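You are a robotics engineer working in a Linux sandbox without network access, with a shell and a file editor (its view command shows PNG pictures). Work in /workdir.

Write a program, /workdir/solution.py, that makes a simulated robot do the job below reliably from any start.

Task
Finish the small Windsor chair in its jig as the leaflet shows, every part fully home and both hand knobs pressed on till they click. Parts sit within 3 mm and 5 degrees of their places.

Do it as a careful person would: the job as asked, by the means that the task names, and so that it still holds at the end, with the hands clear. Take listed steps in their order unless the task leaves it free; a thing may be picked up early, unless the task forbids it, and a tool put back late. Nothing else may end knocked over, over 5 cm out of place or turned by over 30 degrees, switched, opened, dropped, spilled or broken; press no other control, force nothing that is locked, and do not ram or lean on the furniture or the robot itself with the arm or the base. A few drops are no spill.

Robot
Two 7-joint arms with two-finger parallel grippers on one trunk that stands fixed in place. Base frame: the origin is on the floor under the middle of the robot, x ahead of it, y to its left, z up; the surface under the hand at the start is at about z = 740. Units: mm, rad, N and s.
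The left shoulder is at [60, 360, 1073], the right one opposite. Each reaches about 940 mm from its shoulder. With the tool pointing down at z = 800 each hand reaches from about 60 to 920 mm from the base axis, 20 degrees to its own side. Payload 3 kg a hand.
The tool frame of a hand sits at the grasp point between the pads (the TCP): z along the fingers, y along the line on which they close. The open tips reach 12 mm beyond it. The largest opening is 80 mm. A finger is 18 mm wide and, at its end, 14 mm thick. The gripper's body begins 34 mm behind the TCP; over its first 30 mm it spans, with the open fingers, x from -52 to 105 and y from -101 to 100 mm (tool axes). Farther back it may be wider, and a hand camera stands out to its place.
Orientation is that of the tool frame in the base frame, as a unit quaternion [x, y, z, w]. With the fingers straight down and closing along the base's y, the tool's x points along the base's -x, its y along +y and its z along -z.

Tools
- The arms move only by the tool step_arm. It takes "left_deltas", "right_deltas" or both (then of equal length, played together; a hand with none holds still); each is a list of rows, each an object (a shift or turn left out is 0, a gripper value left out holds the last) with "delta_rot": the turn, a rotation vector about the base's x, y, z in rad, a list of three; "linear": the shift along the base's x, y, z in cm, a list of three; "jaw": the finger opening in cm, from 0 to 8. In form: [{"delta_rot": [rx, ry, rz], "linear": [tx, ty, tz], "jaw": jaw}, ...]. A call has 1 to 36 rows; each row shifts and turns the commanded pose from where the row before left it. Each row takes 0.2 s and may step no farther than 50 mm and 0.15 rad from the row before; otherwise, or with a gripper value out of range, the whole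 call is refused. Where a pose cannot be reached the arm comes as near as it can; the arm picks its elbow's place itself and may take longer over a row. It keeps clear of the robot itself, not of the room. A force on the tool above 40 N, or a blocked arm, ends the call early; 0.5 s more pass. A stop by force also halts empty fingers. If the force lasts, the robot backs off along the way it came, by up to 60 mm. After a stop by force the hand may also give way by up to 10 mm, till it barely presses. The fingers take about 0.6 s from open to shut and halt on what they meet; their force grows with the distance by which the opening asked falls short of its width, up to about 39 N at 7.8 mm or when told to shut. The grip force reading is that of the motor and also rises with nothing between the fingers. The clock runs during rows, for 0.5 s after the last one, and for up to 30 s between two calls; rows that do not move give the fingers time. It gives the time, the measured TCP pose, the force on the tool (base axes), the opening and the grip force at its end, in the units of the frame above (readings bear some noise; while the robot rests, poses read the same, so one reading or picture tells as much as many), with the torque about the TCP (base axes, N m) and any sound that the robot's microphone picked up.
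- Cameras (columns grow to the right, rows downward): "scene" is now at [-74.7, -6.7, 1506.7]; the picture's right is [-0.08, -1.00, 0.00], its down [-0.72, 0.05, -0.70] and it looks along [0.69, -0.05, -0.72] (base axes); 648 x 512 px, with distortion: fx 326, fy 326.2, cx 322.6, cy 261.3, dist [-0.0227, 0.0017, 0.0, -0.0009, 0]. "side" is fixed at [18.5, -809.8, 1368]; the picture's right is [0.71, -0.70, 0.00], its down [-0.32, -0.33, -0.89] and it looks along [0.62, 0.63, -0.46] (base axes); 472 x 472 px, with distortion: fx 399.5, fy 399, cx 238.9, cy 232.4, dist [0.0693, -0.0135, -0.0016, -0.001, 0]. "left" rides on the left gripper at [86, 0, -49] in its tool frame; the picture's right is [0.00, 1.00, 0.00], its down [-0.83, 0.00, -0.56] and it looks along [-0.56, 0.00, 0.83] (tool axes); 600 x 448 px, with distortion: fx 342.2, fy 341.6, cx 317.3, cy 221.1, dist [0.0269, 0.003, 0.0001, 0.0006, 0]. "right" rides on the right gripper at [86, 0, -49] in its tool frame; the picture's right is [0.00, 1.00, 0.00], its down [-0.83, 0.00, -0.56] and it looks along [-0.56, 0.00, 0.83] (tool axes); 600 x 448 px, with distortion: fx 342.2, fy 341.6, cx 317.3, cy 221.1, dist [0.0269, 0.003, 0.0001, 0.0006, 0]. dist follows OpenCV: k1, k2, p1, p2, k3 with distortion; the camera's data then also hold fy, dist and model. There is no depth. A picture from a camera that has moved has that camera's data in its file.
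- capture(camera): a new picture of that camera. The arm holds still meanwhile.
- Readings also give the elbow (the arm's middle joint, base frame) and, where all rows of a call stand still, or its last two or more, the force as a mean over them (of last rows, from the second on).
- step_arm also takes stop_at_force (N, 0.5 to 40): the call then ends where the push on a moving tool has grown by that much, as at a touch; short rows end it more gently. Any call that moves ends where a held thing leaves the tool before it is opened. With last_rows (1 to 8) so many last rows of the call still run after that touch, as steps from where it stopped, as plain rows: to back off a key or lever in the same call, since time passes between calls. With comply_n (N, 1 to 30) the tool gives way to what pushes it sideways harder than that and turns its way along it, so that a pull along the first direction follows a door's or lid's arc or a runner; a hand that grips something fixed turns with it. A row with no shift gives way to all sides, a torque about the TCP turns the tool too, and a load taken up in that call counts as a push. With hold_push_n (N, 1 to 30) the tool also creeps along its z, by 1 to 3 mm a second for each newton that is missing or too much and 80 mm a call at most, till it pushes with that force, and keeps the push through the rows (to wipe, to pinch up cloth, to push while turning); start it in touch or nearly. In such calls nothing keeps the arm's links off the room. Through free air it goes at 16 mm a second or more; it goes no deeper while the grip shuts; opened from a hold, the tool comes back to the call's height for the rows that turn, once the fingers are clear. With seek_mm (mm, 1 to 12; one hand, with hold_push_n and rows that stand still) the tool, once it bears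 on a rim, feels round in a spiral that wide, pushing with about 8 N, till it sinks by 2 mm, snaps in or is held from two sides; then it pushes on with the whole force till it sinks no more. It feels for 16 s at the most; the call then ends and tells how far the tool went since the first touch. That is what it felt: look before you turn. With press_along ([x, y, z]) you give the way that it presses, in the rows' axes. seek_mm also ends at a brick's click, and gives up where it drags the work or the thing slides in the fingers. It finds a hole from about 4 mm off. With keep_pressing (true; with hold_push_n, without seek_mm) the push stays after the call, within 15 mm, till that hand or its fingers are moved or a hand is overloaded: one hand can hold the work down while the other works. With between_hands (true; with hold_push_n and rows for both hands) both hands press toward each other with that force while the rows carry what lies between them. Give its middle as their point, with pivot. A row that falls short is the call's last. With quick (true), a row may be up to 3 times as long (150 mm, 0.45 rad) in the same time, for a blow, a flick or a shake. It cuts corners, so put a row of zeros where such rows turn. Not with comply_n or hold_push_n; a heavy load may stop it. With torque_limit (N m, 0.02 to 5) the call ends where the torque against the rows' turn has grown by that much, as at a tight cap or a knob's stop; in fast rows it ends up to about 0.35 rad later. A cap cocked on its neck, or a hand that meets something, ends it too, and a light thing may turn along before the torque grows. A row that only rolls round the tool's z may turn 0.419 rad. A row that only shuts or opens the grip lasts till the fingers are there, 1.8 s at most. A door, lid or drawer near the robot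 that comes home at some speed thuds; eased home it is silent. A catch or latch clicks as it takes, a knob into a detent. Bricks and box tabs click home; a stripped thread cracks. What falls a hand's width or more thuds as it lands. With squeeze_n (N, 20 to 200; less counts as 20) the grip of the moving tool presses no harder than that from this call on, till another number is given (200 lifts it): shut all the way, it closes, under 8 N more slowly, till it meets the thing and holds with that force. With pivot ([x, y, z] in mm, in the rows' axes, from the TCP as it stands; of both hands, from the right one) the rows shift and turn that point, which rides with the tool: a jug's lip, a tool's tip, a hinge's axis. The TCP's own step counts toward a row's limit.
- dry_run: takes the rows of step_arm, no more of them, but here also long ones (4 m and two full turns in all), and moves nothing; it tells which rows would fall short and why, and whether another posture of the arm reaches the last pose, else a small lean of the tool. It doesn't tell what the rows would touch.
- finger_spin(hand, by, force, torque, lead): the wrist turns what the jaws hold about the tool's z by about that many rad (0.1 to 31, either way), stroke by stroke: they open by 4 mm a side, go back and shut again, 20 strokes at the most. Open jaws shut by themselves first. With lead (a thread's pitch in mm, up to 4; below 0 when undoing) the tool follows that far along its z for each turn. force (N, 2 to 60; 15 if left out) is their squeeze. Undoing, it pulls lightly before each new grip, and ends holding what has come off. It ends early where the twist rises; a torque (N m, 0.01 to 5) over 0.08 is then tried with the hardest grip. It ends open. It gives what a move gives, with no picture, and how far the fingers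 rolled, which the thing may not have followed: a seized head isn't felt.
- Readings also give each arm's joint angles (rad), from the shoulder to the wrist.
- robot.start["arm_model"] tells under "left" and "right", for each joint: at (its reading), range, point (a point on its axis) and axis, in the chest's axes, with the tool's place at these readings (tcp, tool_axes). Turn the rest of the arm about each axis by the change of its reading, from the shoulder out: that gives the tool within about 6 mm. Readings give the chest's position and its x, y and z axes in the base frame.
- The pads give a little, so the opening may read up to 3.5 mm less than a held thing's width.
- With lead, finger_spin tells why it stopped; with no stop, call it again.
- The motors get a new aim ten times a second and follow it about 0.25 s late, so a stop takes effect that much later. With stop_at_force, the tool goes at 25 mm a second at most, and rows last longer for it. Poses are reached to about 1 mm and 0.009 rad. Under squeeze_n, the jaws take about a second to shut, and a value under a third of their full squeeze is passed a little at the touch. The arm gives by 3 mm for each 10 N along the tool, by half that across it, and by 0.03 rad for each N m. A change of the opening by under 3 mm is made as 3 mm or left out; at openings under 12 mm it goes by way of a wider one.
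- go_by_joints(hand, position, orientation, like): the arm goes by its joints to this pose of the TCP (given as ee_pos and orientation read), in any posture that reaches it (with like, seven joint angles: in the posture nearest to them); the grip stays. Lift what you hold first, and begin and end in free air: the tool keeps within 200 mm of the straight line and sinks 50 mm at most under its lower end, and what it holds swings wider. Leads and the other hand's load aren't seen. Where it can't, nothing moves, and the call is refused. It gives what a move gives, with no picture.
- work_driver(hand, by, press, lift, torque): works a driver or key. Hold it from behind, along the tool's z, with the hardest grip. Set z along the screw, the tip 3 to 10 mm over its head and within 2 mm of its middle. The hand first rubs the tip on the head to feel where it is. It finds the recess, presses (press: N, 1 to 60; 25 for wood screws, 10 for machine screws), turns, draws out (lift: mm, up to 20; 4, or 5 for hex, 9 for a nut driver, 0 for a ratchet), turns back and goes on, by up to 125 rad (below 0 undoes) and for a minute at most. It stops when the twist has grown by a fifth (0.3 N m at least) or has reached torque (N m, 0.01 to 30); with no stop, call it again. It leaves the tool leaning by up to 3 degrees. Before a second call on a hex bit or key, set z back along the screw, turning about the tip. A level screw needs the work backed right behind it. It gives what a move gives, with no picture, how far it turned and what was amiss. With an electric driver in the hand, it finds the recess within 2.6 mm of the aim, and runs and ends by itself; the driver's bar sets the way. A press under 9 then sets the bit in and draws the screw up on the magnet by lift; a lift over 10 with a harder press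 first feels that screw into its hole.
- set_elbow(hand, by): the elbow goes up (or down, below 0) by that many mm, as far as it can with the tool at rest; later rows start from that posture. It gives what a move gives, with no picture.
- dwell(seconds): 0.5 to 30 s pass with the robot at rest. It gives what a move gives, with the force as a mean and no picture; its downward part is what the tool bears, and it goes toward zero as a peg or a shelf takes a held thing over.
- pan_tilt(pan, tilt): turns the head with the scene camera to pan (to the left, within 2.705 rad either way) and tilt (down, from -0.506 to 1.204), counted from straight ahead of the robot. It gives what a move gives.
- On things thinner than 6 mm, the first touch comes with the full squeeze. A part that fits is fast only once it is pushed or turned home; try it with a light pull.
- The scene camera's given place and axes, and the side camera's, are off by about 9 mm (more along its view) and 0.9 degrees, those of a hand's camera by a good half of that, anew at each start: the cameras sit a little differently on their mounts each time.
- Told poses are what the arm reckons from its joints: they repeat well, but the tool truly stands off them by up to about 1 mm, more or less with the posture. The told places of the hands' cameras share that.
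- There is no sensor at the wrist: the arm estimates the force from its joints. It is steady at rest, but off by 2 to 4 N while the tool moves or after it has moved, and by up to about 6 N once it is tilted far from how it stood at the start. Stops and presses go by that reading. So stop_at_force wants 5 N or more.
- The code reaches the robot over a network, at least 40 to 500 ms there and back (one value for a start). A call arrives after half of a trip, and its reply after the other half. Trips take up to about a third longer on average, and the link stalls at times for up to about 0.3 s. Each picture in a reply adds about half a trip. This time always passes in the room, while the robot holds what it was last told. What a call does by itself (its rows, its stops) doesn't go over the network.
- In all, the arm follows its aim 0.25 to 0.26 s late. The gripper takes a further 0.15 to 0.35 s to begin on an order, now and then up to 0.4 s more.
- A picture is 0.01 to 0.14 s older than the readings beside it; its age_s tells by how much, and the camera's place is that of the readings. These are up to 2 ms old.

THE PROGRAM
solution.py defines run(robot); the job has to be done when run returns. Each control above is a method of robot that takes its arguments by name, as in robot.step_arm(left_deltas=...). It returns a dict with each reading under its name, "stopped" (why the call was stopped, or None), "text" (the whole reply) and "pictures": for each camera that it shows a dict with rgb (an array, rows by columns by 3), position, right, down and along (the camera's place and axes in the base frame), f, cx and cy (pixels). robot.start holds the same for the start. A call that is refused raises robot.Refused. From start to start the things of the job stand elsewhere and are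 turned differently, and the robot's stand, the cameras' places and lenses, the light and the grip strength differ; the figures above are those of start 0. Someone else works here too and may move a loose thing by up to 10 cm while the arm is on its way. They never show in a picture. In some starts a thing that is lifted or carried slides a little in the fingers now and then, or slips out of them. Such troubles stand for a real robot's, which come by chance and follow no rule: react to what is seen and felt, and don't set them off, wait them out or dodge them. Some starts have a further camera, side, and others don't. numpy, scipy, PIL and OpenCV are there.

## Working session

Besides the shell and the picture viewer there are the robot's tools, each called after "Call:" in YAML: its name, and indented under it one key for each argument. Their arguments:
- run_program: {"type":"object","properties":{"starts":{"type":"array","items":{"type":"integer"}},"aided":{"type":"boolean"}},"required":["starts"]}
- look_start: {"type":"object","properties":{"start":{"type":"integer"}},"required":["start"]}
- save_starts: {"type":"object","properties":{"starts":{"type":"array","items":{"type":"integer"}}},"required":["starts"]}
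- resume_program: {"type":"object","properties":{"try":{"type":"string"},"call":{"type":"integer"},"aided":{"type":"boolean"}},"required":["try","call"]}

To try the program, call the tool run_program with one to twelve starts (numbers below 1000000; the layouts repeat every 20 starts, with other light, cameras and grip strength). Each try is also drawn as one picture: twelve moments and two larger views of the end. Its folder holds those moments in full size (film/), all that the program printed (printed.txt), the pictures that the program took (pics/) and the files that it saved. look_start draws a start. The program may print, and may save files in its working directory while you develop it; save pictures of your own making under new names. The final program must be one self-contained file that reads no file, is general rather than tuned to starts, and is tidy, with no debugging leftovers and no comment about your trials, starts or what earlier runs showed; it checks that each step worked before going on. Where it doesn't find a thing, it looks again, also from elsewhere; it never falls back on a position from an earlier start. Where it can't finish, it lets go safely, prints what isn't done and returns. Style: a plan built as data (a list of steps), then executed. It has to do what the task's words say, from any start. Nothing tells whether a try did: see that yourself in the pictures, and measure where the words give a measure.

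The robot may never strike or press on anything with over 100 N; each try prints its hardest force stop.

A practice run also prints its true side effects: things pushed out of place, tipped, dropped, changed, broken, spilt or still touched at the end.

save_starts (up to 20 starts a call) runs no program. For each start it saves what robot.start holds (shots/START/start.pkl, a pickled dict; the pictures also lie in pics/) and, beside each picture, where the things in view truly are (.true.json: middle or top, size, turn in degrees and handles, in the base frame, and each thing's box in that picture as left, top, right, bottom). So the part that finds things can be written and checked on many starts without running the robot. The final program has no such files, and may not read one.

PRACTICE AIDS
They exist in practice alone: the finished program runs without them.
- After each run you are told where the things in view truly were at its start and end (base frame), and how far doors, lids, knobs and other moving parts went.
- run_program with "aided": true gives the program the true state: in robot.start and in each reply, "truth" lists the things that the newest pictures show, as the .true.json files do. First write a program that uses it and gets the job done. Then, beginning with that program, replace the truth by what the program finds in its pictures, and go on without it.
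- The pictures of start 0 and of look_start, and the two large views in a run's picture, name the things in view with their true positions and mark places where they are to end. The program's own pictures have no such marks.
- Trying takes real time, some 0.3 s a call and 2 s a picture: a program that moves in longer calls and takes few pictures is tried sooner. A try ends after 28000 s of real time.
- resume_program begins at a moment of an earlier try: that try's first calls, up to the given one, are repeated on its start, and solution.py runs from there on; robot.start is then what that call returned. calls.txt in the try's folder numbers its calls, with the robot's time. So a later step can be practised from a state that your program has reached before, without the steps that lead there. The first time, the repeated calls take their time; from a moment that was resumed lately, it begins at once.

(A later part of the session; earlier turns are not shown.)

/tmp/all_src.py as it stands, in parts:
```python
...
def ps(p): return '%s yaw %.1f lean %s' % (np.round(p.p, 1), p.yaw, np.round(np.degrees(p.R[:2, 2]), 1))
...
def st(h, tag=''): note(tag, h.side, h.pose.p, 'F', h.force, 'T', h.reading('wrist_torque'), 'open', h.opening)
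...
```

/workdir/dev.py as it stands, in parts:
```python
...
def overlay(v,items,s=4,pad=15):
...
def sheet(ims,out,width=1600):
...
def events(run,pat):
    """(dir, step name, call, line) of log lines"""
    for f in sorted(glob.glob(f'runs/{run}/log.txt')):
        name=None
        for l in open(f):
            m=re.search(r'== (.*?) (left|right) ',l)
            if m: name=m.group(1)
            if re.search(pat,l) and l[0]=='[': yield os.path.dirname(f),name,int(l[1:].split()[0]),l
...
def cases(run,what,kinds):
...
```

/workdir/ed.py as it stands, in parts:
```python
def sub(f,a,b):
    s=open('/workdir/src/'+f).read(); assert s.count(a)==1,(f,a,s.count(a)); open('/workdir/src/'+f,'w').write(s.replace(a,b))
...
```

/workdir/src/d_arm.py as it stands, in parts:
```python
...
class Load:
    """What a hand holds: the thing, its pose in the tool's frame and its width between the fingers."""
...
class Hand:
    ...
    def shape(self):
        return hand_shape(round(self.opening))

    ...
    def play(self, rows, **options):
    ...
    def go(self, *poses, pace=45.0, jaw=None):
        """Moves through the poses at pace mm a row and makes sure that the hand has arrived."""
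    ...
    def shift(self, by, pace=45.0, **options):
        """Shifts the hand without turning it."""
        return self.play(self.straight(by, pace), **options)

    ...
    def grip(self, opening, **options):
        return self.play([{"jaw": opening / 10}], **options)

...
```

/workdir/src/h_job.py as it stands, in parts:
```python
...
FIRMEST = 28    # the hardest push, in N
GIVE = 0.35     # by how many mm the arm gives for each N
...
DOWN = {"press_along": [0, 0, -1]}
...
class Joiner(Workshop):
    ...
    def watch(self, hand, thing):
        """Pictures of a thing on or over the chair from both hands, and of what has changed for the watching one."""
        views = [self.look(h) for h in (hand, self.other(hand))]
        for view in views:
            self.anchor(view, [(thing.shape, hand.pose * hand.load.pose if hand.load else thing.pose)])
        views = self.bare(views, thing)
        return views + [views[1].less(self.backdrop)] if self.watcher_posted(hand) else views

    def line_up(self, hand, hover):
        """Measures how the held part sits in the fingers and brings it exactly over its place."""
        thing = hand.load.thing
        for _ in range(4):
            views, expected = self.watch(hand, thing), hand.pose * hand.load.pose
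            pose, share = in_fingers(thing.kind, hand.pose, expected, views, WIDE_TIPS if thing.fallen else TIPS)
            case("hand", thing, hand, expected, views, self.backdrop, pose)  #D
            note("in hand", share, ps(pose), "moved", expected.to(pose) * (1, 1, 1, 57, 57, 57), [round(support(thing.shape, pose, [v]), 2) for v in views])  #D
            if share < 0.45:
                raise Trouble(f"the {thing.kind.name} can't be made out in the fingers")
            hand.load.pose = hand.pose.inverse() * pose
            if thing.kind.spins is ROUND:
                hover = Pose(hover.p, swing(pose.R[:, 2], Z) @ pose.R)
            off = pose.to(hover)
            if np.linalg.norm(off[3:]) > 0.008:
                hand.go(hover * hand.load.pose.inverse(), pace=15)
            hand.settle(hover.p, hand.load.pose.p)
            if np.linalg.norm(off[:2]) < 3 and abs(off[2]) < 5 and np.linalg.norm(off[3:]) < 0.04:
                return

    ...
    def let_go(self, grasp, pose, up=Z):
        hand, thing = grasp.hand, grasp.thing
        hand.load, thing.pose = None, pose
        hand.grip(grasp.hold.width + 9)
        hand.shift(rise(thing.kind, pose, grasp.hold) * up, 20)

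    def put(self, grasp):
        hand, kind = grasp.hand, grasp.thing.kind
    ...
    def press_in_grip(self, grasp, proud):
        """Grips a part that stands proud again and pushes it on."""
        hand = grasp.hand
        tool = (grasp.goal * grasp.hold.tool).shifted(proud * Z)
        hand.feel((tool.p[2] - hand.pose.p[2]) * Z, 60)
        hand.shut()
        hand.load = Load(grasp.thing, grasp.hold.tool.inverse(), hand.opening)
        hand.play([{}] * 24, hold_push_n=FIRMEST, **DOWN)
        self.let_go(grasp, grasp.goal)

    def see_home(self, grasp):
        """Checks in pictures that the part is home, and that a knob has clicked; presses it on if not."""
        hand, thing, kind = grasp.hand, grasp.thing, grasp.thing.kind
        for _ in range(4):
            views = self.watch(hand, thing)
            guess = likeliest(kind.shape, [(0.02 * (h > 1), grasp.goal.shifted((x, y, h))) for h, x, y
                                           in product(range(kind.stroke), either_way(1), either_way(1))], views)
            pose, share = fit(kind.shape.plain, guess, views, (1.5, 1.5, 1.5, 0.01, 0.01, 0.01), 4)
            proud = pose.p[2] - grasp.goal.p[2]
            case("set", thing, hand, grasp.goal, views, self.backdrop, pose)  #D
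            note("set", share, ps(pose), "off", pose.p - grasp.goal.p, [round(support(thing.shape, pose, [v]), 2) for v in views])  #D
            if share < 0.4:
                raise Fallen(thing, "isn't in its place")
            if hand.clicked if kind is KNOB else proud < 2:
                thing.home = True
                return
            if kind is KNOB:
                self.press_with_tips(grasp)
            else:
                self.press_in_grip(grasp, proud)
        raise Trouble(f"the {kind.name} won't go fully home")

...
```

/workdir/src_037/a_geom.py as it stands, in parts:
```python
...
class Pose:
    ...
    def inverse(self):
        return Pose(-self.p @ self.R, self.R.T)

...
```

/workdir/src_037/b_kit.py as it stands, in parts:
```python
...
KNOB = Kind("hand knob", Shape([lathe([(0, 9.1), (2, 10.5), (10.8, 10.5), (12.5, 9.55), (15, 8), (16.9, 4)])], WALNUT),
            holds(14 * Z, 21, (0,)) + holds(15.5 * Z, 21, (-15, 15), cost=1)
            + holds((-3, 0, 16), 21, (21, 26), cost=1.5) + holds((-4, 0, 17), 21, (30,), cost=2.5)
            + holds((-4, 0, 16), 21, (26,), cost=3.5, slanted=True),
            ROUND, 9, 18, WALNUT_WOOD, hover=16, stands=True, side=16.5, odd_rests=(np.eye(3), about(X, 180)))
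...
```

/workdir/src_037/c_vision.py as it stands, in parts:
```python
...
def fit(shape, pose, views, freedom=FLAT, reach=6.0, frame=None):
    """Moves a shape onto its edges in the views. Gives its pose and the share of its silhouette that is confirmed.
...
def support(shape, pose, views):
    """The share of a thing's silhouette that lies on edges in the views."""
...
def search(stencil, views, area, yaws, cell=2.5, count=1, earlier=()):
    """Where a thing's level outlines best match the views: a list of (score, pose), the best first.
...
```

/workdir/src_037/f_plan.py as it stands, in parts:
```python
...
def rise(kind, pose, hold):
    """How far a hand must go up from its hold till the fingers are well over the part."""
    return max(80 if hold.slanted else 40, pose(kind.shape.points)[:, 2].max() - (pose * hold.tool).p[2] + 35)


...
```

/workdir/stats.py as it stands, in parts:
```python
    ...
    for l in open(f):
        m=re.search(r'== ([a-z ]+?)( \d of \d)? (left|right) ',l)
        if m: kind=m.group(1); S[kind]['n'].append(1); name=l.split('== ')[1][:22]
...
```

```bash
cd /workdir; cat src/e_cal.py; grep -n "def calibrate" -A45 src/g_shop.py; sed -n 60,120p dev.py; grep -h "calibrated" runs/04[01]_start*/log.txt runs/036_*/log.txt | cut -c1-140
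```

```text
def leg_ends(view):
    """The seat's pose in one picture, at whatever height it seems to be, and how well its leg ends show there."""
    best = Pose(), 0.0
    for height in either_way(8, 16, 24):
        _, guess = search(DISCS.stencil(2, height), [view], (-60, 60, -60, 60), np.arange(-10, 11, 2), 1.5)[0]
        seat, _ = fit(DISCS, guess.shifted(height * Z), [view], (10, 10, 15, 0.02, 0.02, 0.05), 8)
        best = max(best, fit(DISCS, seat, [view], FREE, 3), key=lambda f: f[1])
        if best[1] > 0.85:
            break
    return best


def calibrate(views):
    """How the camera sits on its mount and where the robot stands, if these pictures of the leg ends tell."""
    scale = np.array([5, 5, 10, 0.01, 0.01, 0.01, 20, 20, 20, 0.001, 0.001, 0.1])
    found = [(view, view.project(seat(LEG_ENDS))) for view in views for seat, share in [leg_ends(view)] if share > 0.6]
    if len(found) < 5:
        return None
    guess = found[0][0].told * found[0][0].pose.inverse()

    def solution(q):
        return Pose().nudged(q[:6] * scale[:6]), guess.nudged(q[6:] * scale[6:])

    def errors(q):
        mount, seat = solution(q)
        return np.concatenate([(v.project(seat(LEG_ENDS), v.told * mount) - seen).ravel() / 0.5
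                               for v, seen in found] + [q])
    solved = least_squares(errors, np.zeros(12), loss="soft_l1")
    mount, seat = solution(solved.x)
    return (mount, seat.inverse()) if np.median(np.abs(solved.fun)) < 1.5 else None
198:    def calibrate(self, hand):
199-        """Sets a hand's camera right by pictures of the seat; while they don't tell, it takes more from farther off."""
200-        ahead, views = bearing(-hand.shoulder), []
201-        for farther in (0, 40, 80):
202-            views += [self.look_at(hand, (0, 0, 0), ahead + azimuth * hand.sign, elevation, distance + farther, aside)
203-                      for azimuth, elevation, distance, aside in SEAT_VIEWS]
204-            if found := calibrate(views):
205-                hand.mount, hand.base = found
206-                break
207-        else:
208-            raise Hopeless("the leg ends on the seat can't be made out")
209-        plain_wood = np.array(list(product((-20, 0, 20, 60), (-20, 0, 20), [0])))
210-        hand.seat_hues = np.median(np.concatenate([view.colours(plain_wood) for view in views]), 0)
211-        note("calibrated", ps(hand.base.inverse()), hand.mount.to(Pose()))  #D
212-
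213-    def seek(self, shape, views, stencil, yaws, rest=Pose(BENCH * Z), freedom=FLAT, area=BENCH_AREA):
214-        """Places where a shape may lie, as (how well it matches, pose), the likeliest first."""
215-        found = []
216-        for score, guess in search(stencil, views, area, yaws, count=5):
217-            pose, share = fit(shape, guess * rest, views, freedom)
218-            found.append((0.5 * (share + score), pose))
219-        found.sort(key=lambda f: -f[0])
220-        note("seek", [(round(s, 2), np.round(p.p).astype(int).tolist(), round(p.yaw)) for s, p in found[:3]])  #D
221-        return found
222-
223-    def seek_part(self, kind, views, area=BENCH_AREA):
224-        """Places where a part may stand upright on the bench."""
225-        height, freedom = (BENCH + 8, PROPPED) if kind is RAIL else (BENCH, FLAT)
226-        return self.seek(kind.shape, views, kind.shape.stencil(3, height), [0] if kind is KNOB else ALL_ROUND,
227-                         Pose(height * Z), freedom, area)
228-
229-    def credence(self, kind, pose, views):
230-        """How far to believe a match: the place must be free, in sight, of the part's colour and newly so."""
231-        parts = cKDTree(np.concatenate([thing.points for thing in self.things if thing.kind and not thing.lost]))
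232-        if np.median(parts.query(pose(kind.shape.points))[0]) < 3.5:
233-            return 0.0
234-        shown, shown_before = (exposure(kind.shape, pose, some) for some in (views, self.earlier))
235-        before = min(1, shown_before) * support(kind.shape, pose, self.earlier) * likeness(kind, pose, self.earlier)
236-        return min(1, 0.1 + 0.7 * shown) * min(1, 0.2 + likeness(kind, pose, views)) * min(1, 1.2 - before)
237-
238-    def seek_fallen(self, kind, views, area):
239-        """Places where a fallen part may have come to rest, as (how well it matches, pose), the likeliest first."""
240-        area, found = np.clip(area, np.repeat(WORK_AREA[::2], 2), np.repeat(WORK_AREA[1::2], 2)), []
241-        props = cKDTree(np.concatenate([pose(shape.points) for shape, pose in self.standing()]))
242-        for floor, shape, rest in product(FLOORS, kind.guises, kind.rests):
243-            for yaws in (HALF_ROUND, OTHER_HALF) if rest.lies or kind.spins is not ROUND else ([0],):
            if m: name=m.group(1)
            if re.search(pat,l) and l[0]=='[': yield os.path.dirname(f),name,int(l[1:].split()[0]),l
HOMES={s.name:s for s in PLAN}
def upright(v,at,w,z0,z1,res=0.1):
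    d=unit((at-v.pose.p)*(1,1,0)); r=np.cross(d,Z)
    P=at+np.arange(-w,w,res)[None,:,None]*r+np.arange(z1,z0,-res)[:,None,None]*Z
    return v.sample(v.rgb,v.project(P),cv2.INTER_CUBIC).clip(0,255).astype(np.uint8)[:,:,::-1].copy()
def cases(run,what,kinds):
    for f in sorted(glob.glob(f'runs/{run}/case*.pkl')):
        c=pickle.load(open(f,'rb'))
        if c['what']!=what or c['kind'] not in kinds: continue
        d=os.path.dirname(f); vs=[]
        for tag,po,dep in c['views']:
            v=lv(f'{d}/{tag}.pkl'); v.pose=Pose(*po); v.depth=cv2.imdecode(dep,-1).astype(np.float32); vs.append(v)
        if c['backdrop']: vs.append(vs[1].less(lv(f"{d}/{c['backdrop']}.pkl")))
        yield f[5:].replace('_start',':').replace('case','').replace('.pkl',''),KINDS[c['kind']],Pose(*c['tool']),Pose(*c['expected']),Pose(*c['pose']),vs
[31 27s cpu6] calibrated [662.6   2.1 874.9] yaw 0.2 lean [-0.  0.] [-6.23 -0.21  1.85 -0.01  0.01 -0.01]
[72 67s cpu12] calibrated [662.8   0.6 874.3] yaw 0.0 lean [-0.  0.] [-8.14 -0.09 -0.51 -0.01 -0.    0.  ]
[30 29s cpu4] calibrated [512.   -0.9 875.4] yaw -0.1 lean [-0.  0.] [-2.08 -1.07  2.85 -0.01  0.    0.01]
[71 72s cpu7] calibrated [511.8  -0.8 874.8] yaw -0.1 lean [-0.  0.] [ 2.65 -1.53 -2.71 -0.    0.01  0.  ]
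[31 26s cpu5] calibrated [ 512.1 -100.2  875.2] yaw -0.1 lean [-0.  0.] [-0.13  3.73 -2.06  0.    0.    0.  ]
[72 62s cpu11] calibrated [512.9 -99.6 875. ] yaw 0.1 lean [-0.  0.] [-4.9  -1.08  6.25 -0.   -0.   -0.01]
[34 36s cpu6] calibrated [ 611.9 -100.3  874.8] yaw -0.0 lean [-0. -0.] [ -7.29  -2.63 -10.97  -0.    -0.    -0.01]
[77 86s cpu12] calibrated [ 613.  -101.4  875. ] yaw -0.1 lean [-0.  0.] [ 2.45  1.98  0.7   0.   -0.01 -0.01]
[30 32s cpu2] calibrated [511.2 -50.7 874.5] yaw 0.1 lean [0. 0.] [ 0.18  0.39  1.95  0.   -0.01 -0.  ]
[71 77s cpu5] calibrated [510.4 -50.6 875.1] yaw 0.0 lean [ 0. -0.] [ 3.29 -4.3   1.43  0.01 -0.    0.  ]
[31 27s cpu5] calibrated [562.2 -49.7 874.4] yaw -0.1 lean [-0. -0.] [ 1.16  2.14  8.56 -0.   -0.    0.01]
[72 67s cpu10] calibrated [561.7 -50.1 875.2] yaw -0.0 lean [-0. -0.] [-4.79 -3.47 -6.29 -0.01 -0.    0.  ]
[30 30s cpu4] calibrated [511.9  49.3 875.1] yaw -0.1 lean [-0.  0.] [  0.41   3.15 -13.8   -0.     0.     0.01]
[71 75s cpu8] calibrated [512.8  50.3 874.7] yaw 0.0 lean [-0.  0.] [-5.37 -0.08  4.36 -0.    0.    0.  ]
[32 35s cpu4] calibrated [ 662.6 -149.5  874.6] yaw 0.1 lean [-0.  0.] [ 1.74  2.24  0.7  -0.    0.    0.  ]
[73 84s cpu9] calibrated [ 662.5 -150.2  874.5] yaw 0.0 lean [-0.  0.] [-3.71 -5.23  3.09  0.01  0.01 -0.  ]
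[31 32s cpu4] calibrated [ 461.6 -150.   874.8] yaw -0.0 lean [-0.  0.] [-3.73 -0.79  7.22  0.    0.   -0.01]
[79 85s cpu9] calibrated [ 461.6 -149.4  874.1] yaw -0.1 lean [-0.  0.] [ -3.36  -1.17 -12.     0.    -0.    -0.  ]
[32 34s cpu3] calibrated [ 662.7 -149.4  875.1] yaw 0.0 lean [-0. -0.] [ 1.26 -4.05  8.3  -0.   -0.    0.  ]
[74 80s cpu7] calibrated [ 662.9 -150.3  874.8] yaw -0.0 lean [-0.  0.] [ 1.04 -3.3   5.56  0.   -0.01 -0.  ]
[30 25s cpu4] calibrated [612.3  50.1 875.2] yaw 0.0 lean [-0. -0.] [ 0.34  3.68 -4.35 -0.    0.    0.01]
[71 62s cpu6] calibrated [611.4  49.6 874.2] yaw -0.1 lean [-0.  0.] [-2.51  1.77 12.96 -0.    0.   -0.01]
[30 24s cpu5] calibrated [511.7  -0.  874.9] yaw 0.0 lean [-0.  0.] [ 1.    2.04  7.63  0.   -0.01 -0.  ]
[71 61s cpu11] calibrated [512.7  -0.2 875. ] yaw -0.1 lean [-0.  0.] [ -6.07   1.41 -10.42  -0.01  -0.01   0.  ]
[34 38s cpu6] calibrated [461.8  50.2 875. ] yaw -0.0 lean [-0. -0.] [-3.1  -4.22 -9.27  0.    0.   -0.  ]
[77 92s cpu11] calibrated [462.3  50.3 874.2] yaw -0.0 lean [-0.  0.] [ 1.27 -0.81 -6.24 -0.    0.    0.  ]
[31 27s cpu4] calibrated [561.9 -49.9 874.6] yaw 0.0 lean [-0. -0.] [-3.02  1.16  0.96 -0.   -0.    0.  ]
[72 65s cpu6] calibrated [562.6 -48.9 875.1] yaw 0.0 lean [-0. -0.] [ 4.61 -5.96  9.58 -0.    0.   -0.  ]
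[31 27s cpu6] calibrated [661.2  -1.8 875.5] yaw 0.1 lean [-0.  0.] [ 1.54 -0.21  1.51 -0.   -0.01 -0.01]
[72 68s cpu12] calibrated [661.6   0.3 874.5] yaw 0.0 lean [-0.  0.] [ 2.68 -2.55 -2.5  -0.01 -0.   -0.  ]
[30 38s cpu4] calibrated [512.5  -0.2 875.6] yaw -0.1 lean [-0.  0.] [-2.45 -3.21 -0.25  0.   -0.    0.  ]
[71 95s cpu9] calibrated [512.7  -0.9 874.6] yaw 0.1 lean [-0.  0.] [  1.74   5.83 -14.8    0.    -0.    -0.  ]
[31 39s cpu6] calibrated [ 512.  -100.4  875. ] yaw -0.1 lean [-0. -0.] [-2.77 -4.44 -1.8   0.01 -0.   -0.01]
[72 95s cpu10] calibrated [ 511.6 -100.6  874.5] yaw -0.1 lean [-0.  0.] [ 2.17 -1.78 -8.48 -0.01  0.   -0.  ]
[34 38s cpu6] calibrated [ 612.  -101.1  875. ] yaw -0.1 lean [-0.  0.] [-1.55 -3.42 -1.52 -0.   -0.02 -0.  ]
[77 93s cpu11] calibrated [612.6 -99.3 874.6] yaw -0.0 lean [-0.  0.] [-3.45 -6.23  3.8   0.    0.    0.01]
[30 24s cpu6] calibrated [511.7 -50.  874.7] yaw 0.0 lean [-0. -0.] [  2.79  -0.86 -15.38  -0.    -0.     0.  ]
[71 61s cpu9] calibrated [511.9 -50.7 874.8] yaw 0.1 lean [-0. -0.] [ 0.25  1.59  4.57  0.   -0.01 -0.01]
[31 33s cpu6] calibrated [562.  -49.8 875. ] yaw 0.1 lean [0. 0.] [-1.35  3.69  2.82  0.01 -0.    0.01]
[72 82s cpu12] calibrated [560.9 -49.6 874.6] yaw -0.1 lean [-0.  0.] [ 2.22 -1.5  -2.74  0.    0.01 -0.  ]
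[34 28s cpu5] calibrated [511.6  49.8 875.1] yaw -0.1 lean [-0. -0.] [-5.47 -0.97 -4.22 -0.    0.01 -0.  ]
[77 68s cpu9] calibrated [511.1  51.4 874.5] yaw -0.1 lean [ 0. -0.] [ 0.79 -1.49 -7.47  0.   -0.01 -0.01]
[34 31s cpu3] calibrated [ 661.6 -149.6  873.1] yaw 0.0 lean [-0. -0.] [-1.04  0.56  3.54 -0.    0.    0.01]
[76 74s cpu8] calibrated [ 662.7 -149.4  874.6] yaw -0.0 lean [-0. -0.] [-1.29  2.55  1.14 -0.    0.01 -0.  ]
[31 35s cpu3] calibrated [ 462.3 -149.8  874.8] yaw 0.0 lean [-0. -0.] [-2.22  2.92 -1.99  0.    0.   -0.  ]
[76 86s cpu9] calibrated [ 461.7 -149.   874.5] yaw -0.1 lean [-0.  0.] [2.04 0.06 1.48 0.   0.   0.01]
[31 25s cpu6] calibrated [ 661.7 -150.7  874.2] yaw -0.1 lean [-0.  0.] [-3.23  1.18 -0.77 -0.    0.    0.01]
[73 66s cpu11] calibrated [ 662.7 -151.6  874.2] yaw -0.2 lean [-0.  0.] [-0.69 -0.55  5.92 -0.   -0.01 -0.01]
```

```bash
cd /workdir; grep -E "anchor" runs/041_start321/log.txt | cut -c1-100 | awk '{print $5,$6,$7,$8,$9,$10}' | tail -40
```

```text
0.78 [ 1.16 -0.18 0.71] p291
0.84 [ 0.4 -0.5 -0.31] p292
0.61 [ 0.72 -0.2 0.67] p306
0.90 [ 0.57 -0.56 -0.15] p307
0.62 [ 0.74 -0.44 0.82] p316
0.91 [ 0.57 -0.53 -0.1 ]
0.69 [ 0.85 -0.14 0.79] p331
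0.90 [ 0.35 -0.24 -0.1 ]
0.79 [0.62 0.05 0.5 ] p341
0.93 [ 0.38 -0.27 -0.12] p342
0.74 [ 0.83 -1.26 0.27] p361
1.00 [0.45 0.36 0.22] p362 
0.77 [ 0.9 -1.29 0.44] p372
0.95 [0.43 0.31 0.13] p373 
0.76 [0.66 0.17 0.65] p392 
0.90 [ 0.1 -0.58 -0.47] p393
0.77 [1.07 0.4 0.67] p403 
0.90 [ 0.07 -0.55 -0.49] p404
0.65 [ 0.94 -0.09 -0.14] p421
1.00 [0.22 0.29 0.19] p422 
0.60 [ 1.05 -0.58 -0.01] p430
1.00 [0.32 0.33 0.12] p431 
0.48 [0.39 0.51 0.08] p446 
0.80 [ 0.46 -0.11 -0.09] p447
0.50 [0.42 0.19 0.26] p458 
0.82 [ 0.43 -0.1 -0.08] p459
0.81 [ 0.36 -0.54 0.42] p477
1.00 [ 0.5 0.07 -0.04] p478
0.61 [-0.31 -0.67 0.13] p485 
1.00 [0.43 0.1 0.04] p486 
0.77 [0.61 0.18 0.23] p501 
0.85 [ 0.72 0.07 -0.15] p502
0.86 [ 0.52 -0.02 0.28] p512
0.85 [ 0.77 0.08 -0.15] p513
0.79 [ 0.26 -0.62 -0.18] p540
0.36 [ 0.06 -0.14 0.33] p541
0.85 [ 0.67 -1.13 -0.47] p548
0.42 [ 0.04 -0.05 0.11] p549
0.98 [ 0.59 -1.13 -0.42] p555
0.00 [0. 0. 0.] p556 
```

```bash
cd /workdir; cat > t.py <<'E'
from dev import *
ims=[]
for name,kind,tool,exp,pose,vs in cases('041_start321','set',['RAIL']):
    print(name, ps(exp), ps(pose))
    for v in vs[1:]:
        print([round(support(kind.shape,p,[v]),2) for p in (exp,pose)])
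    for p in (exp,pose):
        ims.append(overlay(vs[1],[(kind.shape,p)],5,25))
    print('from goal',ps(fit(kind.shape.plain, exp, vs, (1.5, 1.5, 1.5, 0.01, 0.01, 0.01), 4)[0]),fit(kind.shape.plain, exp, vs, (1.5, 1.5, 1.5, 0.01, 0.01, 0.01), 4)[1])
    for k in range(3):
        p,s=fit(kind.shape.plain, exp, [vs[k]], (1.5, 1.5, 1.5, 0.01, 0.01, 0.01), 4); print(k,ps(p),s)
sheet(ims,'v.png',1800)
E
python t.py
```

```text
041:321/549 [ 0.  0. 56.] yaw 0.0 lean [0. 0.] [ 1.4  0.7 59. ] yaw 0.0 lean [-0.4 -0. ]
[0.23, 0.92]
[0.21, 0.83]
from goal [ 1.3  0.7 58.2] yaw 0.0 lean [-0.5 -0.5] 0.751483142375946
0 [ 0.2  0.8 56.4] yaw 0.1 lean [ 0.1 -0.1] 0.9854777455329895
1 [ 0.4 -1.  56.9] yaw -0.0 lean [ 0.1 -0.2] 0.9154654145240784
2 [ 0.2 -1.  56.9] yaw -0.0 lean [-0.1 -0.2] 0.8393869400024414
041:321/556 [ 0.  0. 56.] yaw 0.0 lean [0. 0.] [ 1.7  0.3 58.7] yaw 0.1 lean [-0.7  0. ]
[0.16, 0.89]
[0.16, 0.78]
from goal [ 1.6  0.3 58. ] yaw 0.1 lean [-0.7 -0.4] 0.7228111624717712
0 [ 0.3  0.5 56.3] yaw 0.1 lean [ 0.1 -0.1] 0.9791160225868225
1 [ 0.4 -1.1 56.9] yaw -0.0 lean [ 0.1 -0.2] 0.8985738754272461
2 [-0.1 -1.  56.9] yaw -0.0 lean [-0.  -0.2] 0.8015854358673096
```

View /workdir/v.png

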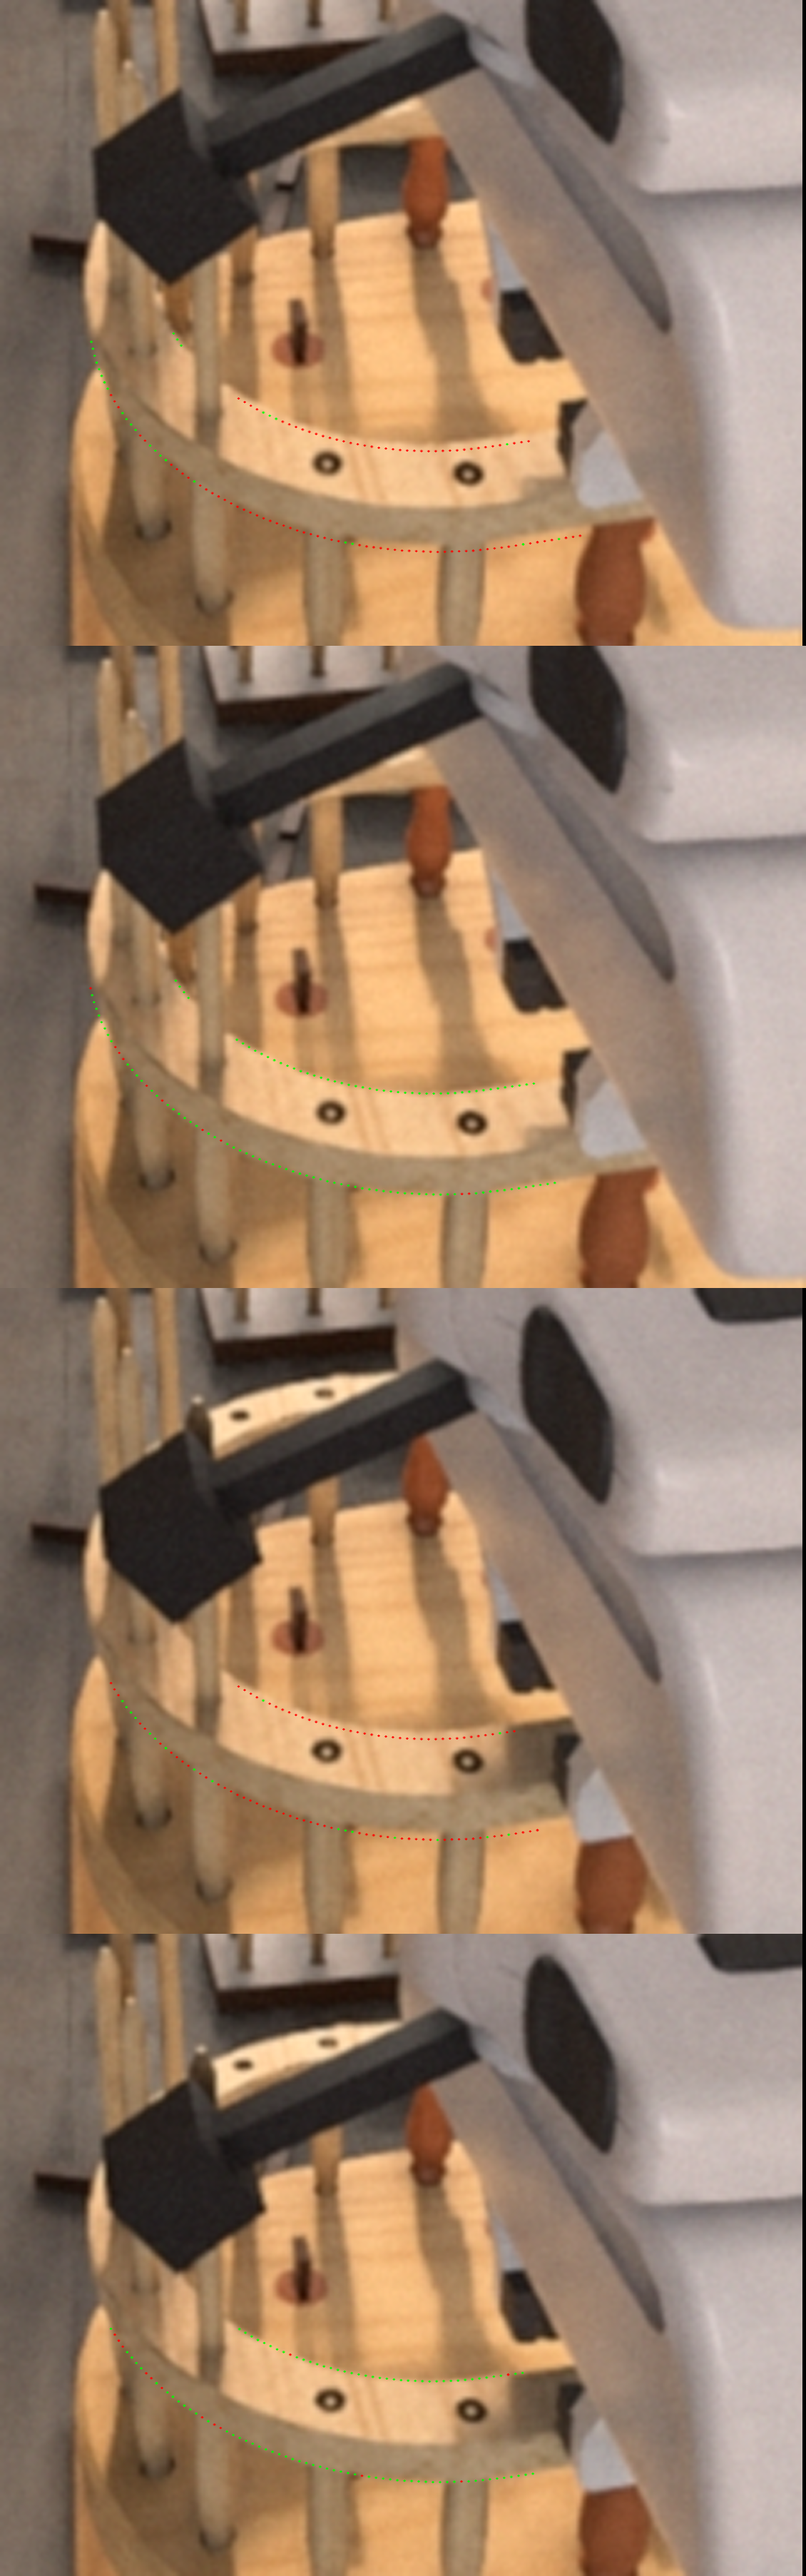

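```bash
cd /workdir; cat > t.py <<'E'
from dev import *
from collections import defaultdict
offs=defaultdict(list)
for d,name,call,l in events('0[234]*',r'\] set '):
    m=re.search(r'off \[(.*?)\]',l)
    if not m or not name: continue
    z=float(m.group(1).split()[2]); k=re.sub(r' \d of \d','',name)
    share=float(l.split('set ')[1].split()[0])
    if share>=0.4: offs[k].append(z)
    if z>1.7 and 'knob' not in k and share>=0.4: print(d,name,l.strip()[:150])
for k,v in offs.items(): print(k,len(v),np.percentile(v,[0,1,10,50,90,99,100]))
E
python t.py; sed -n 60,197p src/g_shop.py
```

```text
runs/030_start257 long spindle 4 of 5 [542 682s cpu138] set 0.64 [98.3 31.  -2. ] yaw -20.0 lean [-0.4 -0. ] off [-0.43  0.85 16.05] [0.69, 0.59, 0.61]
runs/030_start257 long spindle 4 of 5 [549 695s cpu139] set 0.61 [ 97.8  31.6 -15.9] yaw -20.0 lean [-0.2  0.1] off [-0.93  1.55  2.06] [0.59, 0.63, 0.63]
runs/033_start280 short spindle 2 of 4 [426 599s cpu65] set 0.77 [ 56.2  78.1 -16.3] yaw -60.0 lean [0.3 0.1] off [ 0.23 -0.28  1.73] [0.67, 0.92, 0.94]
runs/036_start306 short spindle 3 of 4 [485 694s cpu79] set 0.90 [ 21.2 -87.6 -16.2] yaw 10.0 lean [ 0.  -0.2] off [-0.92  0.23  1.8 ] [0.95, 0.91, 0.67]
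runs/041_start321 arm rail [549 864s cpu77] set 0.74 [ 1.4  0.7 59. ] yaw 0.0 lean [-0.4 -0. ] off [1.42 0.67 2.97] [0.48, 0.92, 0.83]
runs/041_start321 arm rail [556 880s cpu78] set 0.72 [ 1.7  0.3 58.7] yaw 0.1 lean [-0.7  0. ] off [1.71 0.29 2.67] [0.49, 0.89, 0.78]
wedge 429 [-1.13 -0.7  -0.41 -0.02  0.3   0.64  1.24]
long spindle 529 [-2.32 -1.77 -1.13 -0.53  0.02  0.58 16.05]
short spindle 419 [-1.14 -0.61 -0.19  0.47  1.14  1.51  1.8 ]
arm post 207 [-1.41 -1.02 -0.46 -0.12  0.25  0.79  1.16]
arm rail 101 [-1.7  -1.31 -0.72 -0.08  0.83  2.67  2.97]
hand knob 200 [-1.64 -0.55  0.05  0.43  1.09  2.57  8.5 ]
crest rail 79 [-2.45 -1.5  -0.67 -0.02  0.78  1.47  1.51]
    return np.median(light[::2]) < 0.85 * np.median(light[1::2])


class Workshop:
    """Both hands and all that is known of the bench."""

    def __init__(self, robot):
        self.robot = robot
        readings = dict(robot.start)
        self.hands = [Hand(robot, side, readings) for side in ("left", "right")]
        self.things = [Thing(SEAT, Pose()), Thing(JIG, Pose())]
        self.top = self.worker = None
        self.earlier = []

    def other(self, hand):
        return self.hands[hand is self.hands[0]]

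    def loose(self, kind):
        return [thing for thing in self.things if thing.kind is kind and not thing.home]

    def standing(self, *without):
        held = [hand.load.thing for hand in self.hands if hand.load]
        return [(t.shape, t.pose) for t in self.things if not (t.lost or t in without or t in held)]

    def in_sight(self, *without):
        return [(shape, pose) for shape, pose in self.standing(*without) if shape is not UNEXPLORED]

    def room(self, hand, also=()):
        return Room(hand, self.standing() + self.other(hand).bulk + list(also))

    # ------------------------------------------------------------ getting about

    def clear_route(self, hand, goal, opening):
        """A way to the goal that keeps off the other arm even at its ends, if there is one."""
        way, arm = self.room(hand).route(goal, opening), Room(hand, self.other(hand).bulk)
        least = min(8, arm.gap(hand.pose, opening) - 2)
        return way if way and all(arm.gap(pose, opening) > least for pose in hand.through(way, 20)) else None

    def find_way(self, hand, goal, opening, parking=()):
        """A clear way to the goal; while there is none, the given hands are sent to rest one after the other."""
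        way = self.clear_route(hand, goal, opening)
        for parked in parking:
            if way is None:
                self.park(parked, insist=False)
                way = self.clear_route(hand, goal, opening)
        return way

    def travel(self, hand, goal, jaw=None, insist=True):
        """Takes a hand to the goal on a clear way; if it insists, room is made for that."""
        if hand.winding > (1.8 if hand.load else 1.3):
            self.park(hand)
        way = self.find_way(hand, goal, max(hand.opening, jaw or 0), [self.other(hand), hand] * insist)
        try:
            if way is None:
                raise Blocked(f"there is no clear way for the {hand.side} hand")
            hand.follow(way, jaw)
        except (Blocked, Bumped) as e:  #R         except (Blocked, Bumped):
            note("  barred", hand.side, e, goal.p)  #D
            hand.failures.append(goal)
            raise

    def park(self, hand, insist=True):
        """Takes a hand to its place of rest; if it insists, the other one goes first where it is in the way."""
        goal = hand.base * hand.rest
        if not hand.pose.near(goal, 10):
            if way := self.find_way(hand, goal, hand.opening, [self.other(hand)] * insist):
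                with suppress(Blocked):
                    hand.follow(way)
            else:
                note("  no way to park", hand.side)  #D
                hand.climb(goal.p[2])
        if hand.winding > 0.6 or not hand.pose.near(goal, 10):
            hand.unwind()

    def make_way(self, hand):
        """Sends the other hand aside if it was the one at work till now."""
        if self.worker is self.other(hand):
            self.park(self.worker)
        self.worker = hand

    def visit(self, hand, wish, sight, also=(), insist=True):
        """Takes a hand to a vantage, or to the next best if it can't get there."""
        for tries_left in range(4, -1, -1):
            pose = self.room(hand, also).vantage(*wish, sight)
            try:
                return hand.pose.near(pose, 5) or self.travel(hand, pose, 80, insist)
            except Blocked:
                if not tries_left:
                    raise

    def look(self, hand):
        """A picture from where the hand is, without what the other hand hides."""
        other = self.other(hand)
        return keep(hand.look().behind([(other.shape, other.pose)], 4), hand)  #R         return hand.look().behind([(other.shape, other.pose)], 4)

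    def look_at(self, hand, targets, azimuth, elevation, distance, aside=0.0, without=()):
        sight = Room(hand, self.in_sight(*without) + [(DISCS, Pose(BENCH * Z))])
        self.visit(hand, (targets, azimuth, elevation, distance, aside), sight)
        return self.look(hand)

    def look_round(self, hand, wishes):
        views = [self.look_at(hand, (x, y * hand.sign, BENCH), azimuth * hand.sign, *rest, without=self.things)
                 for x, y, azimuth, *rest in wishes]
        self.park(hand)
        return views

    def bare(self, views, *without, ahead=0.0):
        """The views without what the known things hide, but for the given ones."""
        return [view.behind(self.in_sight(*without), ahead=ahead) for view in views]

    def sunken(self, views, *without):
        """Likewise for a fallen part, whose outline also counts where it seems to dip a little into its support."""
        parts = self.standing(*without, *(thing for thing in self.things if not thing.kind))
        return [view.behind(parts) for view in self.bare(views, *without, ahead=-4)]

    # ------------------------------------------------------------ finding things

    def find_seat(self):
        """Places the seat roughly from the head's camera, then finely from each hand's."""
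        for hand in self.hands:
            hand.go(hand.rest)
            hand.rest_angles = hand.reading("joint angles")
        height = BENCH_HEIGHT - BENCH
        for pan in (None, 0.0, 0.35, -0.35):
            if pan is not None:
                self.hands[0].call("pan_tilt", pan=pan, tilt=0.75)
            view = View(self.hands[0].call("capture", camera="scene")["pictures"]["scene"])
            score, seat = search(SEAT.stencil(2, height) + DISCS.stencil(2, height), [view],
                                 (300, 850, -400, 400), range(-30, 31, 3))[0]
            note("seat", score, ps(seat))  #D
            if score > 0.45:
                break
        else:
            raise Trouble("the seat isn't to be seen")
        for hand in self.hands:
            hand.base = seat.shifted(height * Z).inverse()
        self.things.append(Thing(UNEXPLORED, Pose()))
```

```bash
cd /workdir; cp -r src src_041; cat > t.py <<'E'
from ed import *
sub('h_job.py','''        hand.grip(grasp.hold.width + 9)
        hand.shift(rise(thing.kind, pose, grasp.hold) * up, 20)
''','''        hand.grip(grasp.hold.width + 9)
        sunk = max(0, pose(grasp.hold.tool.p)[2] - hand.pose.p[2])
        hand.shift((sunk + rise(thing.kind, pose, grasp.hold)) * up, 20)
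''')
sub('h_job.py','''        """Grips a part that stands proud again and pushes it on."""''','''        """Grips a part that stands proud again and pushes it on, no farther than it has to go."""''')
sub('h_job.py','''        hand.load = Load(grasp.thing, grasp.hold.tool.inverse(), hand.opening)
        hand.play([{}] * 24, hold_push_n=FIRMEST, **DOWN)
''','''        hand.shift(-(proud + FIRMEST * GIVE) * Z, 1, stop_at_force=FIRMEST - 4)
        st(hand, "pressed in grip")  #D
''')
sub('h_job.py','''        for _ in range(4):
            views = self.watch(hand, thing)
            guess = likeliest''','''        for allowed in (2, 3, 3.5, 3.5):
            views = self.watch(hand, thing)
            guess = likeliest''')
sub('h_job.py','''if hand.clicked if kind is KNOB else proud < 2:''','''if hand.clicked if kind is KNOB else proud < allowed:''')
E
python t.py; ./res.sh 041_start321 15
```

```text
call 513
```

Call:
resume_program:
  try: "041_start321"
  call: 513

```text
start 321: the program ran to its end; ended at 1118 s after 191 calls; force stops 0; side effects: none; picture: runs/043_start321/film.png
truly, at the start (base frame, mm): long spindle middle [665.0, 350.0, 835.0], turned -89.0 degrees; long spindle middle [666.0, 305.0, 835.0], turned -89.0 degrees; long spindle middle [666.0, 260.0, 835.0], turned -89.0 degrees; long spindle middle [667.0, 215.0, 835.0], turned -89.0 degrees; long spindle middle [667.0, 170.0, 835.0], turned -89.0 degrees; short spindle middle [610.0, 327.0, 789.0], turned -89.0 degrees; short spindle middle [611.0, 282.0, 789.0], turned -89.0 degrees; short spindle middle [612.0, 237.0, 789.0], turned -89.0 degrees; short spindle middle [612.0, 192.0, 789.0], turned -89.0 degrees; arm post middle [556.0, 304.0, 793.0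], turned -89.0 degrees; arm post middle [557.0, 214.0, 793.0], turned -89.0 degrees; bent arm rail middle [585.0, -377.0, 752.0], turned 79.0 degrees; curved crest rail middle [390.0, -434.0, 755.0], turned 19.0 degrees; walnut leg wedge middle [419.0, 330.0, 759.0], turned -118.0 degrees; walnut leg wedge middle [401.0, 295.0, 759.0], turned -118.0 degrees; walnut leg wedge middle [382.0, 260.0, 759.0], turned -118.0 degrees
truly, at the end (base frame, mm): long spindle middle [596.0, 6.0, 946.0], turned -120.0 degrees; long spindle middle [612.0, -20.0, 946.0], turned -160.0 degrees; long spindle middle [617.0, -50.0, 946.0], turned 180.0 degrees; long spindle middle [611.0, -81.0, 946.0], turned 159.0 degrees; long spindle middle [596.0, -107.0, 946.0], turned -72.0 degrees; short spindle middle [569.0, -129.0, 900.0], turned 28.0 degrees; short spindle middle [569.0, 28.0, 900.0], turned -1.0 degrees; short spindle middle [535.0, 37.0, 900.0], turned -120.0 degrees; short spindle middle [535.0, -138.0, 900.0], turned -174.0 degrees; arm post middle [493.0, 37.0, 904.0], turned -119.0 degrees; arm post middle [493.0, -139.0, 904.0], turned -94.0 degrees; bent arm rail middle [550.0, -50.0, 937.0], turned -90.0 degrees; curved crest rail middle [599.0, -50.0, 1035.0], turned -90.0 degrees; walnut leg wedge middle [555.0, -87.0, 877.0], turned -90.0 degrees; walnut leg wedge middle [554.0, -15.0, 877.0], turned -89.0 degrees; walnut leg wedge middle [471.0, -103.0, 878.0], turned -90.0 degrees
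```

```bash
cd /workdir; cut -c1-200 runs/043_start321/log.txt | grep -v anchor | head -60; cat x6.py
```

```text
[521 815s cpu2] inspect arm rail 0.86 [ 109.5 -334.  -132.2] yaw 169.0 lean [ 4.8 -1. ] [ 0.68 -0.33  1.72] ['p518', 'p521']
[521 815s cpu3] == arm rail right cost 3.17 tilt 0 [ 0. 88. 11.] az -11 180 
[527 824s cpu4] before grip 0.75 [ 0.81  0.08 -0.78] p527
[531 831s cpu4] before grip 0.90 [ 0.93 -0.13 -0.47] p531
[532 832s cpu4] gripped right [  93.43 -419.97 -121.07] F [ 1.7 -1.1  1. ] T [0.1  0.2  0.12] open 20.60
[533 834s cpu4] lifted right [  93.22 -420.36  -81.47] F [-0.7 -1.1 -0.8] T [-0.06  0.   -0.25] open 20.60
[538 847s cpu8] in hand 0.80 [ -2.8  -0.1 187.8] yaw -0.2 lean [0.3 0.2] moved [-2.48 -0.64  1.7  -0.08  0.2   0.02] [0.61, 0.9, 0.78]
[543 859s cpu8]   ! right step_arm [ 3.61 89.32 66.77] F [0.1 0.3 3. ] open 20.60 ["stopped in row 26 (right hand): FORCE"]
[543 859s cpu8] lowered 1.36 [0.1 0.3 3. ]
[544 861s cpu8] pushed 15 {} 0.88 [-1.9 -1.  14.5] 20.60
[548 864s cpu8] set 0.76 [ 1.3  0.3 58.3] yaw -0.2 lean [-0.4 -0.1] off [1.26 0.26 2.33] [0.56, 0.88, 0.85]
[551 874s cpu8] pressed in grip right [ 4.51 90.32 68.67] F [-1.3 -2.4 17.6] T [-0.25  0.08  0.09] open 20.60
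[555 878s cpu8] set 0.73 [ 1.2  0.2 58.4] yaw -0.2 lean [-0.4 -0.1] off [1.24 0.24 2.4 ] [0.51, 0.89, 0.81]
[555 878s cpu8] STATE 16
[563 895s cpu9]   elbow left 50.47 [ 0.17  0.19  0.53  2.75 -0.35  0.06 -0.04] [35.28 37.64 -3.15]
[564 895s cpu9] inspect hand knob 0.87 [-150.8   87.5 -135. ] yaw -4.3 lean [0. 0.] [ 0.16 -0.23 -0.  ] ['p560', 'p564']
[564 895s cpu9] == hand knob 1 of 2 left cost 0.62 tilt 0 [ 0.  0. 14.] az -34 -20 
[570 902s cpu9] before grip 0.83 [-0.04  0.01 -0.26] p570
[574 909s cpu9] before grip 0.92 [ 0.33 -0.44 -0.57] p574
[575 910s cpu9] gripped left [-150.16   87.34 -121.28] F [-1.9 -0.7  1.4] T [ 0.05 -0.4  -0.11] open 19.60
[576 912s cpu9] lifted left [-150.77   88.03  -81.18] F [-1.2 -1.2 -0.4] T [ 0.16 -0.01 -0.16] open 19.60
[580 916s cpu11] in hand 0.87 [-20.3 -89.   92.6] yaw -20.3 lean [ 0.3 -0.1] moved [ 0.21  0.53 -0.01  0.1   0.3   0.  ] [0.97, 0.27, 0.07]
[585 928s cpu11] lowered 0.87 [-0.8 -0.6  4.7]
[586 930s cpu11]   ! left step_arm [-18.48 -89.84  80.21] F [-1.7 -0.1 17.5] open 19.60 ['heard: snap']
[586 930s cpu11] pushed 18 {} -1.53 [-1.7 -0.1 17.5] 19.60
[590 933s cpu11] set 0.84 [-19.4 -87.4  68.5] yaw -20.0 lean [0. 0.] off [0.64 0.6  0.54] [0.88, 0.78, 0.75]
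[590 933s cpu11] STATE 17
[593 939s cpu11]   elbow left 48.78 [ 0.92  0.85  0.26  1.44 -0.27  0.87  0.76] [11.63  4.45  0.28]
[597 944s cpu11]   elbow left 58.74 [ 0.82  0.88  0.37  1.43 -0.36  0.9  -0.43] [15.52  6.21 -0.87]
[598 945s cpu11]   elbow left 46.25 [ 0.94  0.85  0.21  1.43 -0.2   0.87 -0.52] [ 8.74  3.93 -0.47]
[599 945s cpu11] inspect hand knob 0.72 [-128.1 -244.7 -135. ] yaw -3.9 lean [ 0. -0.] [ 0.17 -0.26 -0.  ] ['p594', 'p599']
[599 945s cpu11] == hand knob 2 of 2 left cost 0.96 tilt 0 [ 0.  0. 14.] az -64 -10 
[605 950s cpu11] before grip 0.80 [-0.    0.21 -0.1 ] p605
[610 958s cpu12] before grip 0.84 [-0.12  0.38 -0.24] p610
[611 960s cpu12] gripped left [-126.93 -244.29 -121.02] F [-1.2 -0.6  1. ] T [-0.07 -0.1  -0.26] open 20.30
[612 961s cpu12] lifted left [-127.34 -244.3   -81.02] F [-1.5 -1.1 -0.5] T [ 0.25 -0.2  -0.1 ] open 20.30
[616 966s cpu13] in hand 0.83 [-21.2  87.   93. ] yaw -10.2 lean [0. 0.] moved [-0.85 -0.94 -1.05 -0.04  0.02  0.  ] [0.98, 0.47, 0.21]
[619 975s cpu13] lowered 0.30 [-0.6  0.4  4.3]
[620 977s cpu13]   ! left step_arm [-17.98  87.86  80.44] F [-1.4  0.1 16.6] open 19.60 ['heard: snap']
[620 977s cpu13] pushed 18 {} -2.60 [-1.4  0.1 16.6] 19.60
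[624 981s cpu13] set 0.90 [-19.8  87.1  68.3] yaw -10.0 lean [ 0.  -0.1] off [ 0.16 -0.87  0.33] [0.94, 0.81, 0.85]
[624 981s cpu13] STATE 18
[627 991s cpu17]   elbow left 101.95 [ 0.26 -0.55 -0.41  2.36 -0.21  1.31 -0.04] [-2.45 16.8  -0.6 ]
[628 992s cpu17]   elbow left 79.54 [ 0.08 -0.52 -0.26  2.36 -0.13  1.29 -0.11] [-2.28 10.25 -0.29]
[634 1001s cpu17] inspect crest rail 0.81 [ -93.6 -465.6 -135. ] yaw 109.3 lean [-0.  0.] [ 0.89 -0.63 -0.  ] ['p631', 'p634']
[634 1001s cpu21] == crest rail right cost 5.00 tilt 30 [102.08  18.3   18.  ] az 31 -78 RELAY [-223.5 -325.  -135. ] yaw 0.0 lean [0. 0.]
[642 1017s cpu22] before grip 1.00 [ 0.21  0.03 -0.6 ] p642
[646 1024s cpu22] before grip 0.98 [ 0.66  0.26 -0.52] p646
[647 1026s cpu22] gripped right [-144.44 -375.18 -117.3 ] F [ 0.7  0.2 -1.6] T [-0.22  0.27  0.1 ] open 19.20
[648 1028s cpu22] lifted right [-144.84 -375.48  -77.1 ] F [ 0.3 -1.7 -1.3] T [ 0.04  0.29 -0.21] open 19.20
[655 1046s cpu23] put down -0.11 [-1.9 -1.   4.8]
[660 1054s cpu23]   elbow right -50.44 [ 0.09 -0.52 -0.26  2.37 -0.13  1.28 -0.1 ] [ -1.6  -10.47   0.17]
[661 1055s cpu23]   elbow right -50.18 [ 0.09 -0.52 -0.26  2.37 -0.13  1.28 -0.1 ] [ -1.19 -10.5    0.25]
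[668 1065s cpu24] inspect crest rail 0.91 [-224.8 -324.1 -135. ] yaw -2.0 lean [-0.  0.] [-1.29  0.89  0.  ] ['p665', 'p668']
[668 1065s cpu24] == crest rail left cost 2.25 tilt 15 [102.08  18.3   18.  ] az -80 -78 
[674 1070s cpu24] before grip 0.95 [ 0.33 -0.13 -0.17] p674
[681 1080s cpu24] before grip 0.92 [ 0.22  0.18 -0.41] p681
[682 1082s cpu24] gripped left [-122.81 -309.6  -117.03] F [-0.6  0.   1.9] T [ 0.19 -0.15 -0.25] open 19.20
[683 1084s cpu24] lifted left [-122.11 -309.8   -77.23] F [-1.9 -0.1 -0.6] T [ 0.14 -0.15 -0.28] open 19.20
[686 1088s cpu25]   elbow right -51.76 [ 0.1  -0.52 -0.27  2.36 -0.14  1.29 -0.1 ] [ -2.06 -11.02  -0.25]
import traceback
def run(robot):
    shop=DBG['shop']=Joiner(robot); step=None
    try:
        shop.survey(); save_state(shop,0)
        for k,step in enumerate(PLAN):
            shop.do(step); save_state(shop,k+1)
        print('DONE')
    except Exception as e:
        print('TROUBLE',step and step.name,e); note('TROUBLE',traceback.format_exc()[-900:]); save_state(shop,99)
    shop.withdraw()
```

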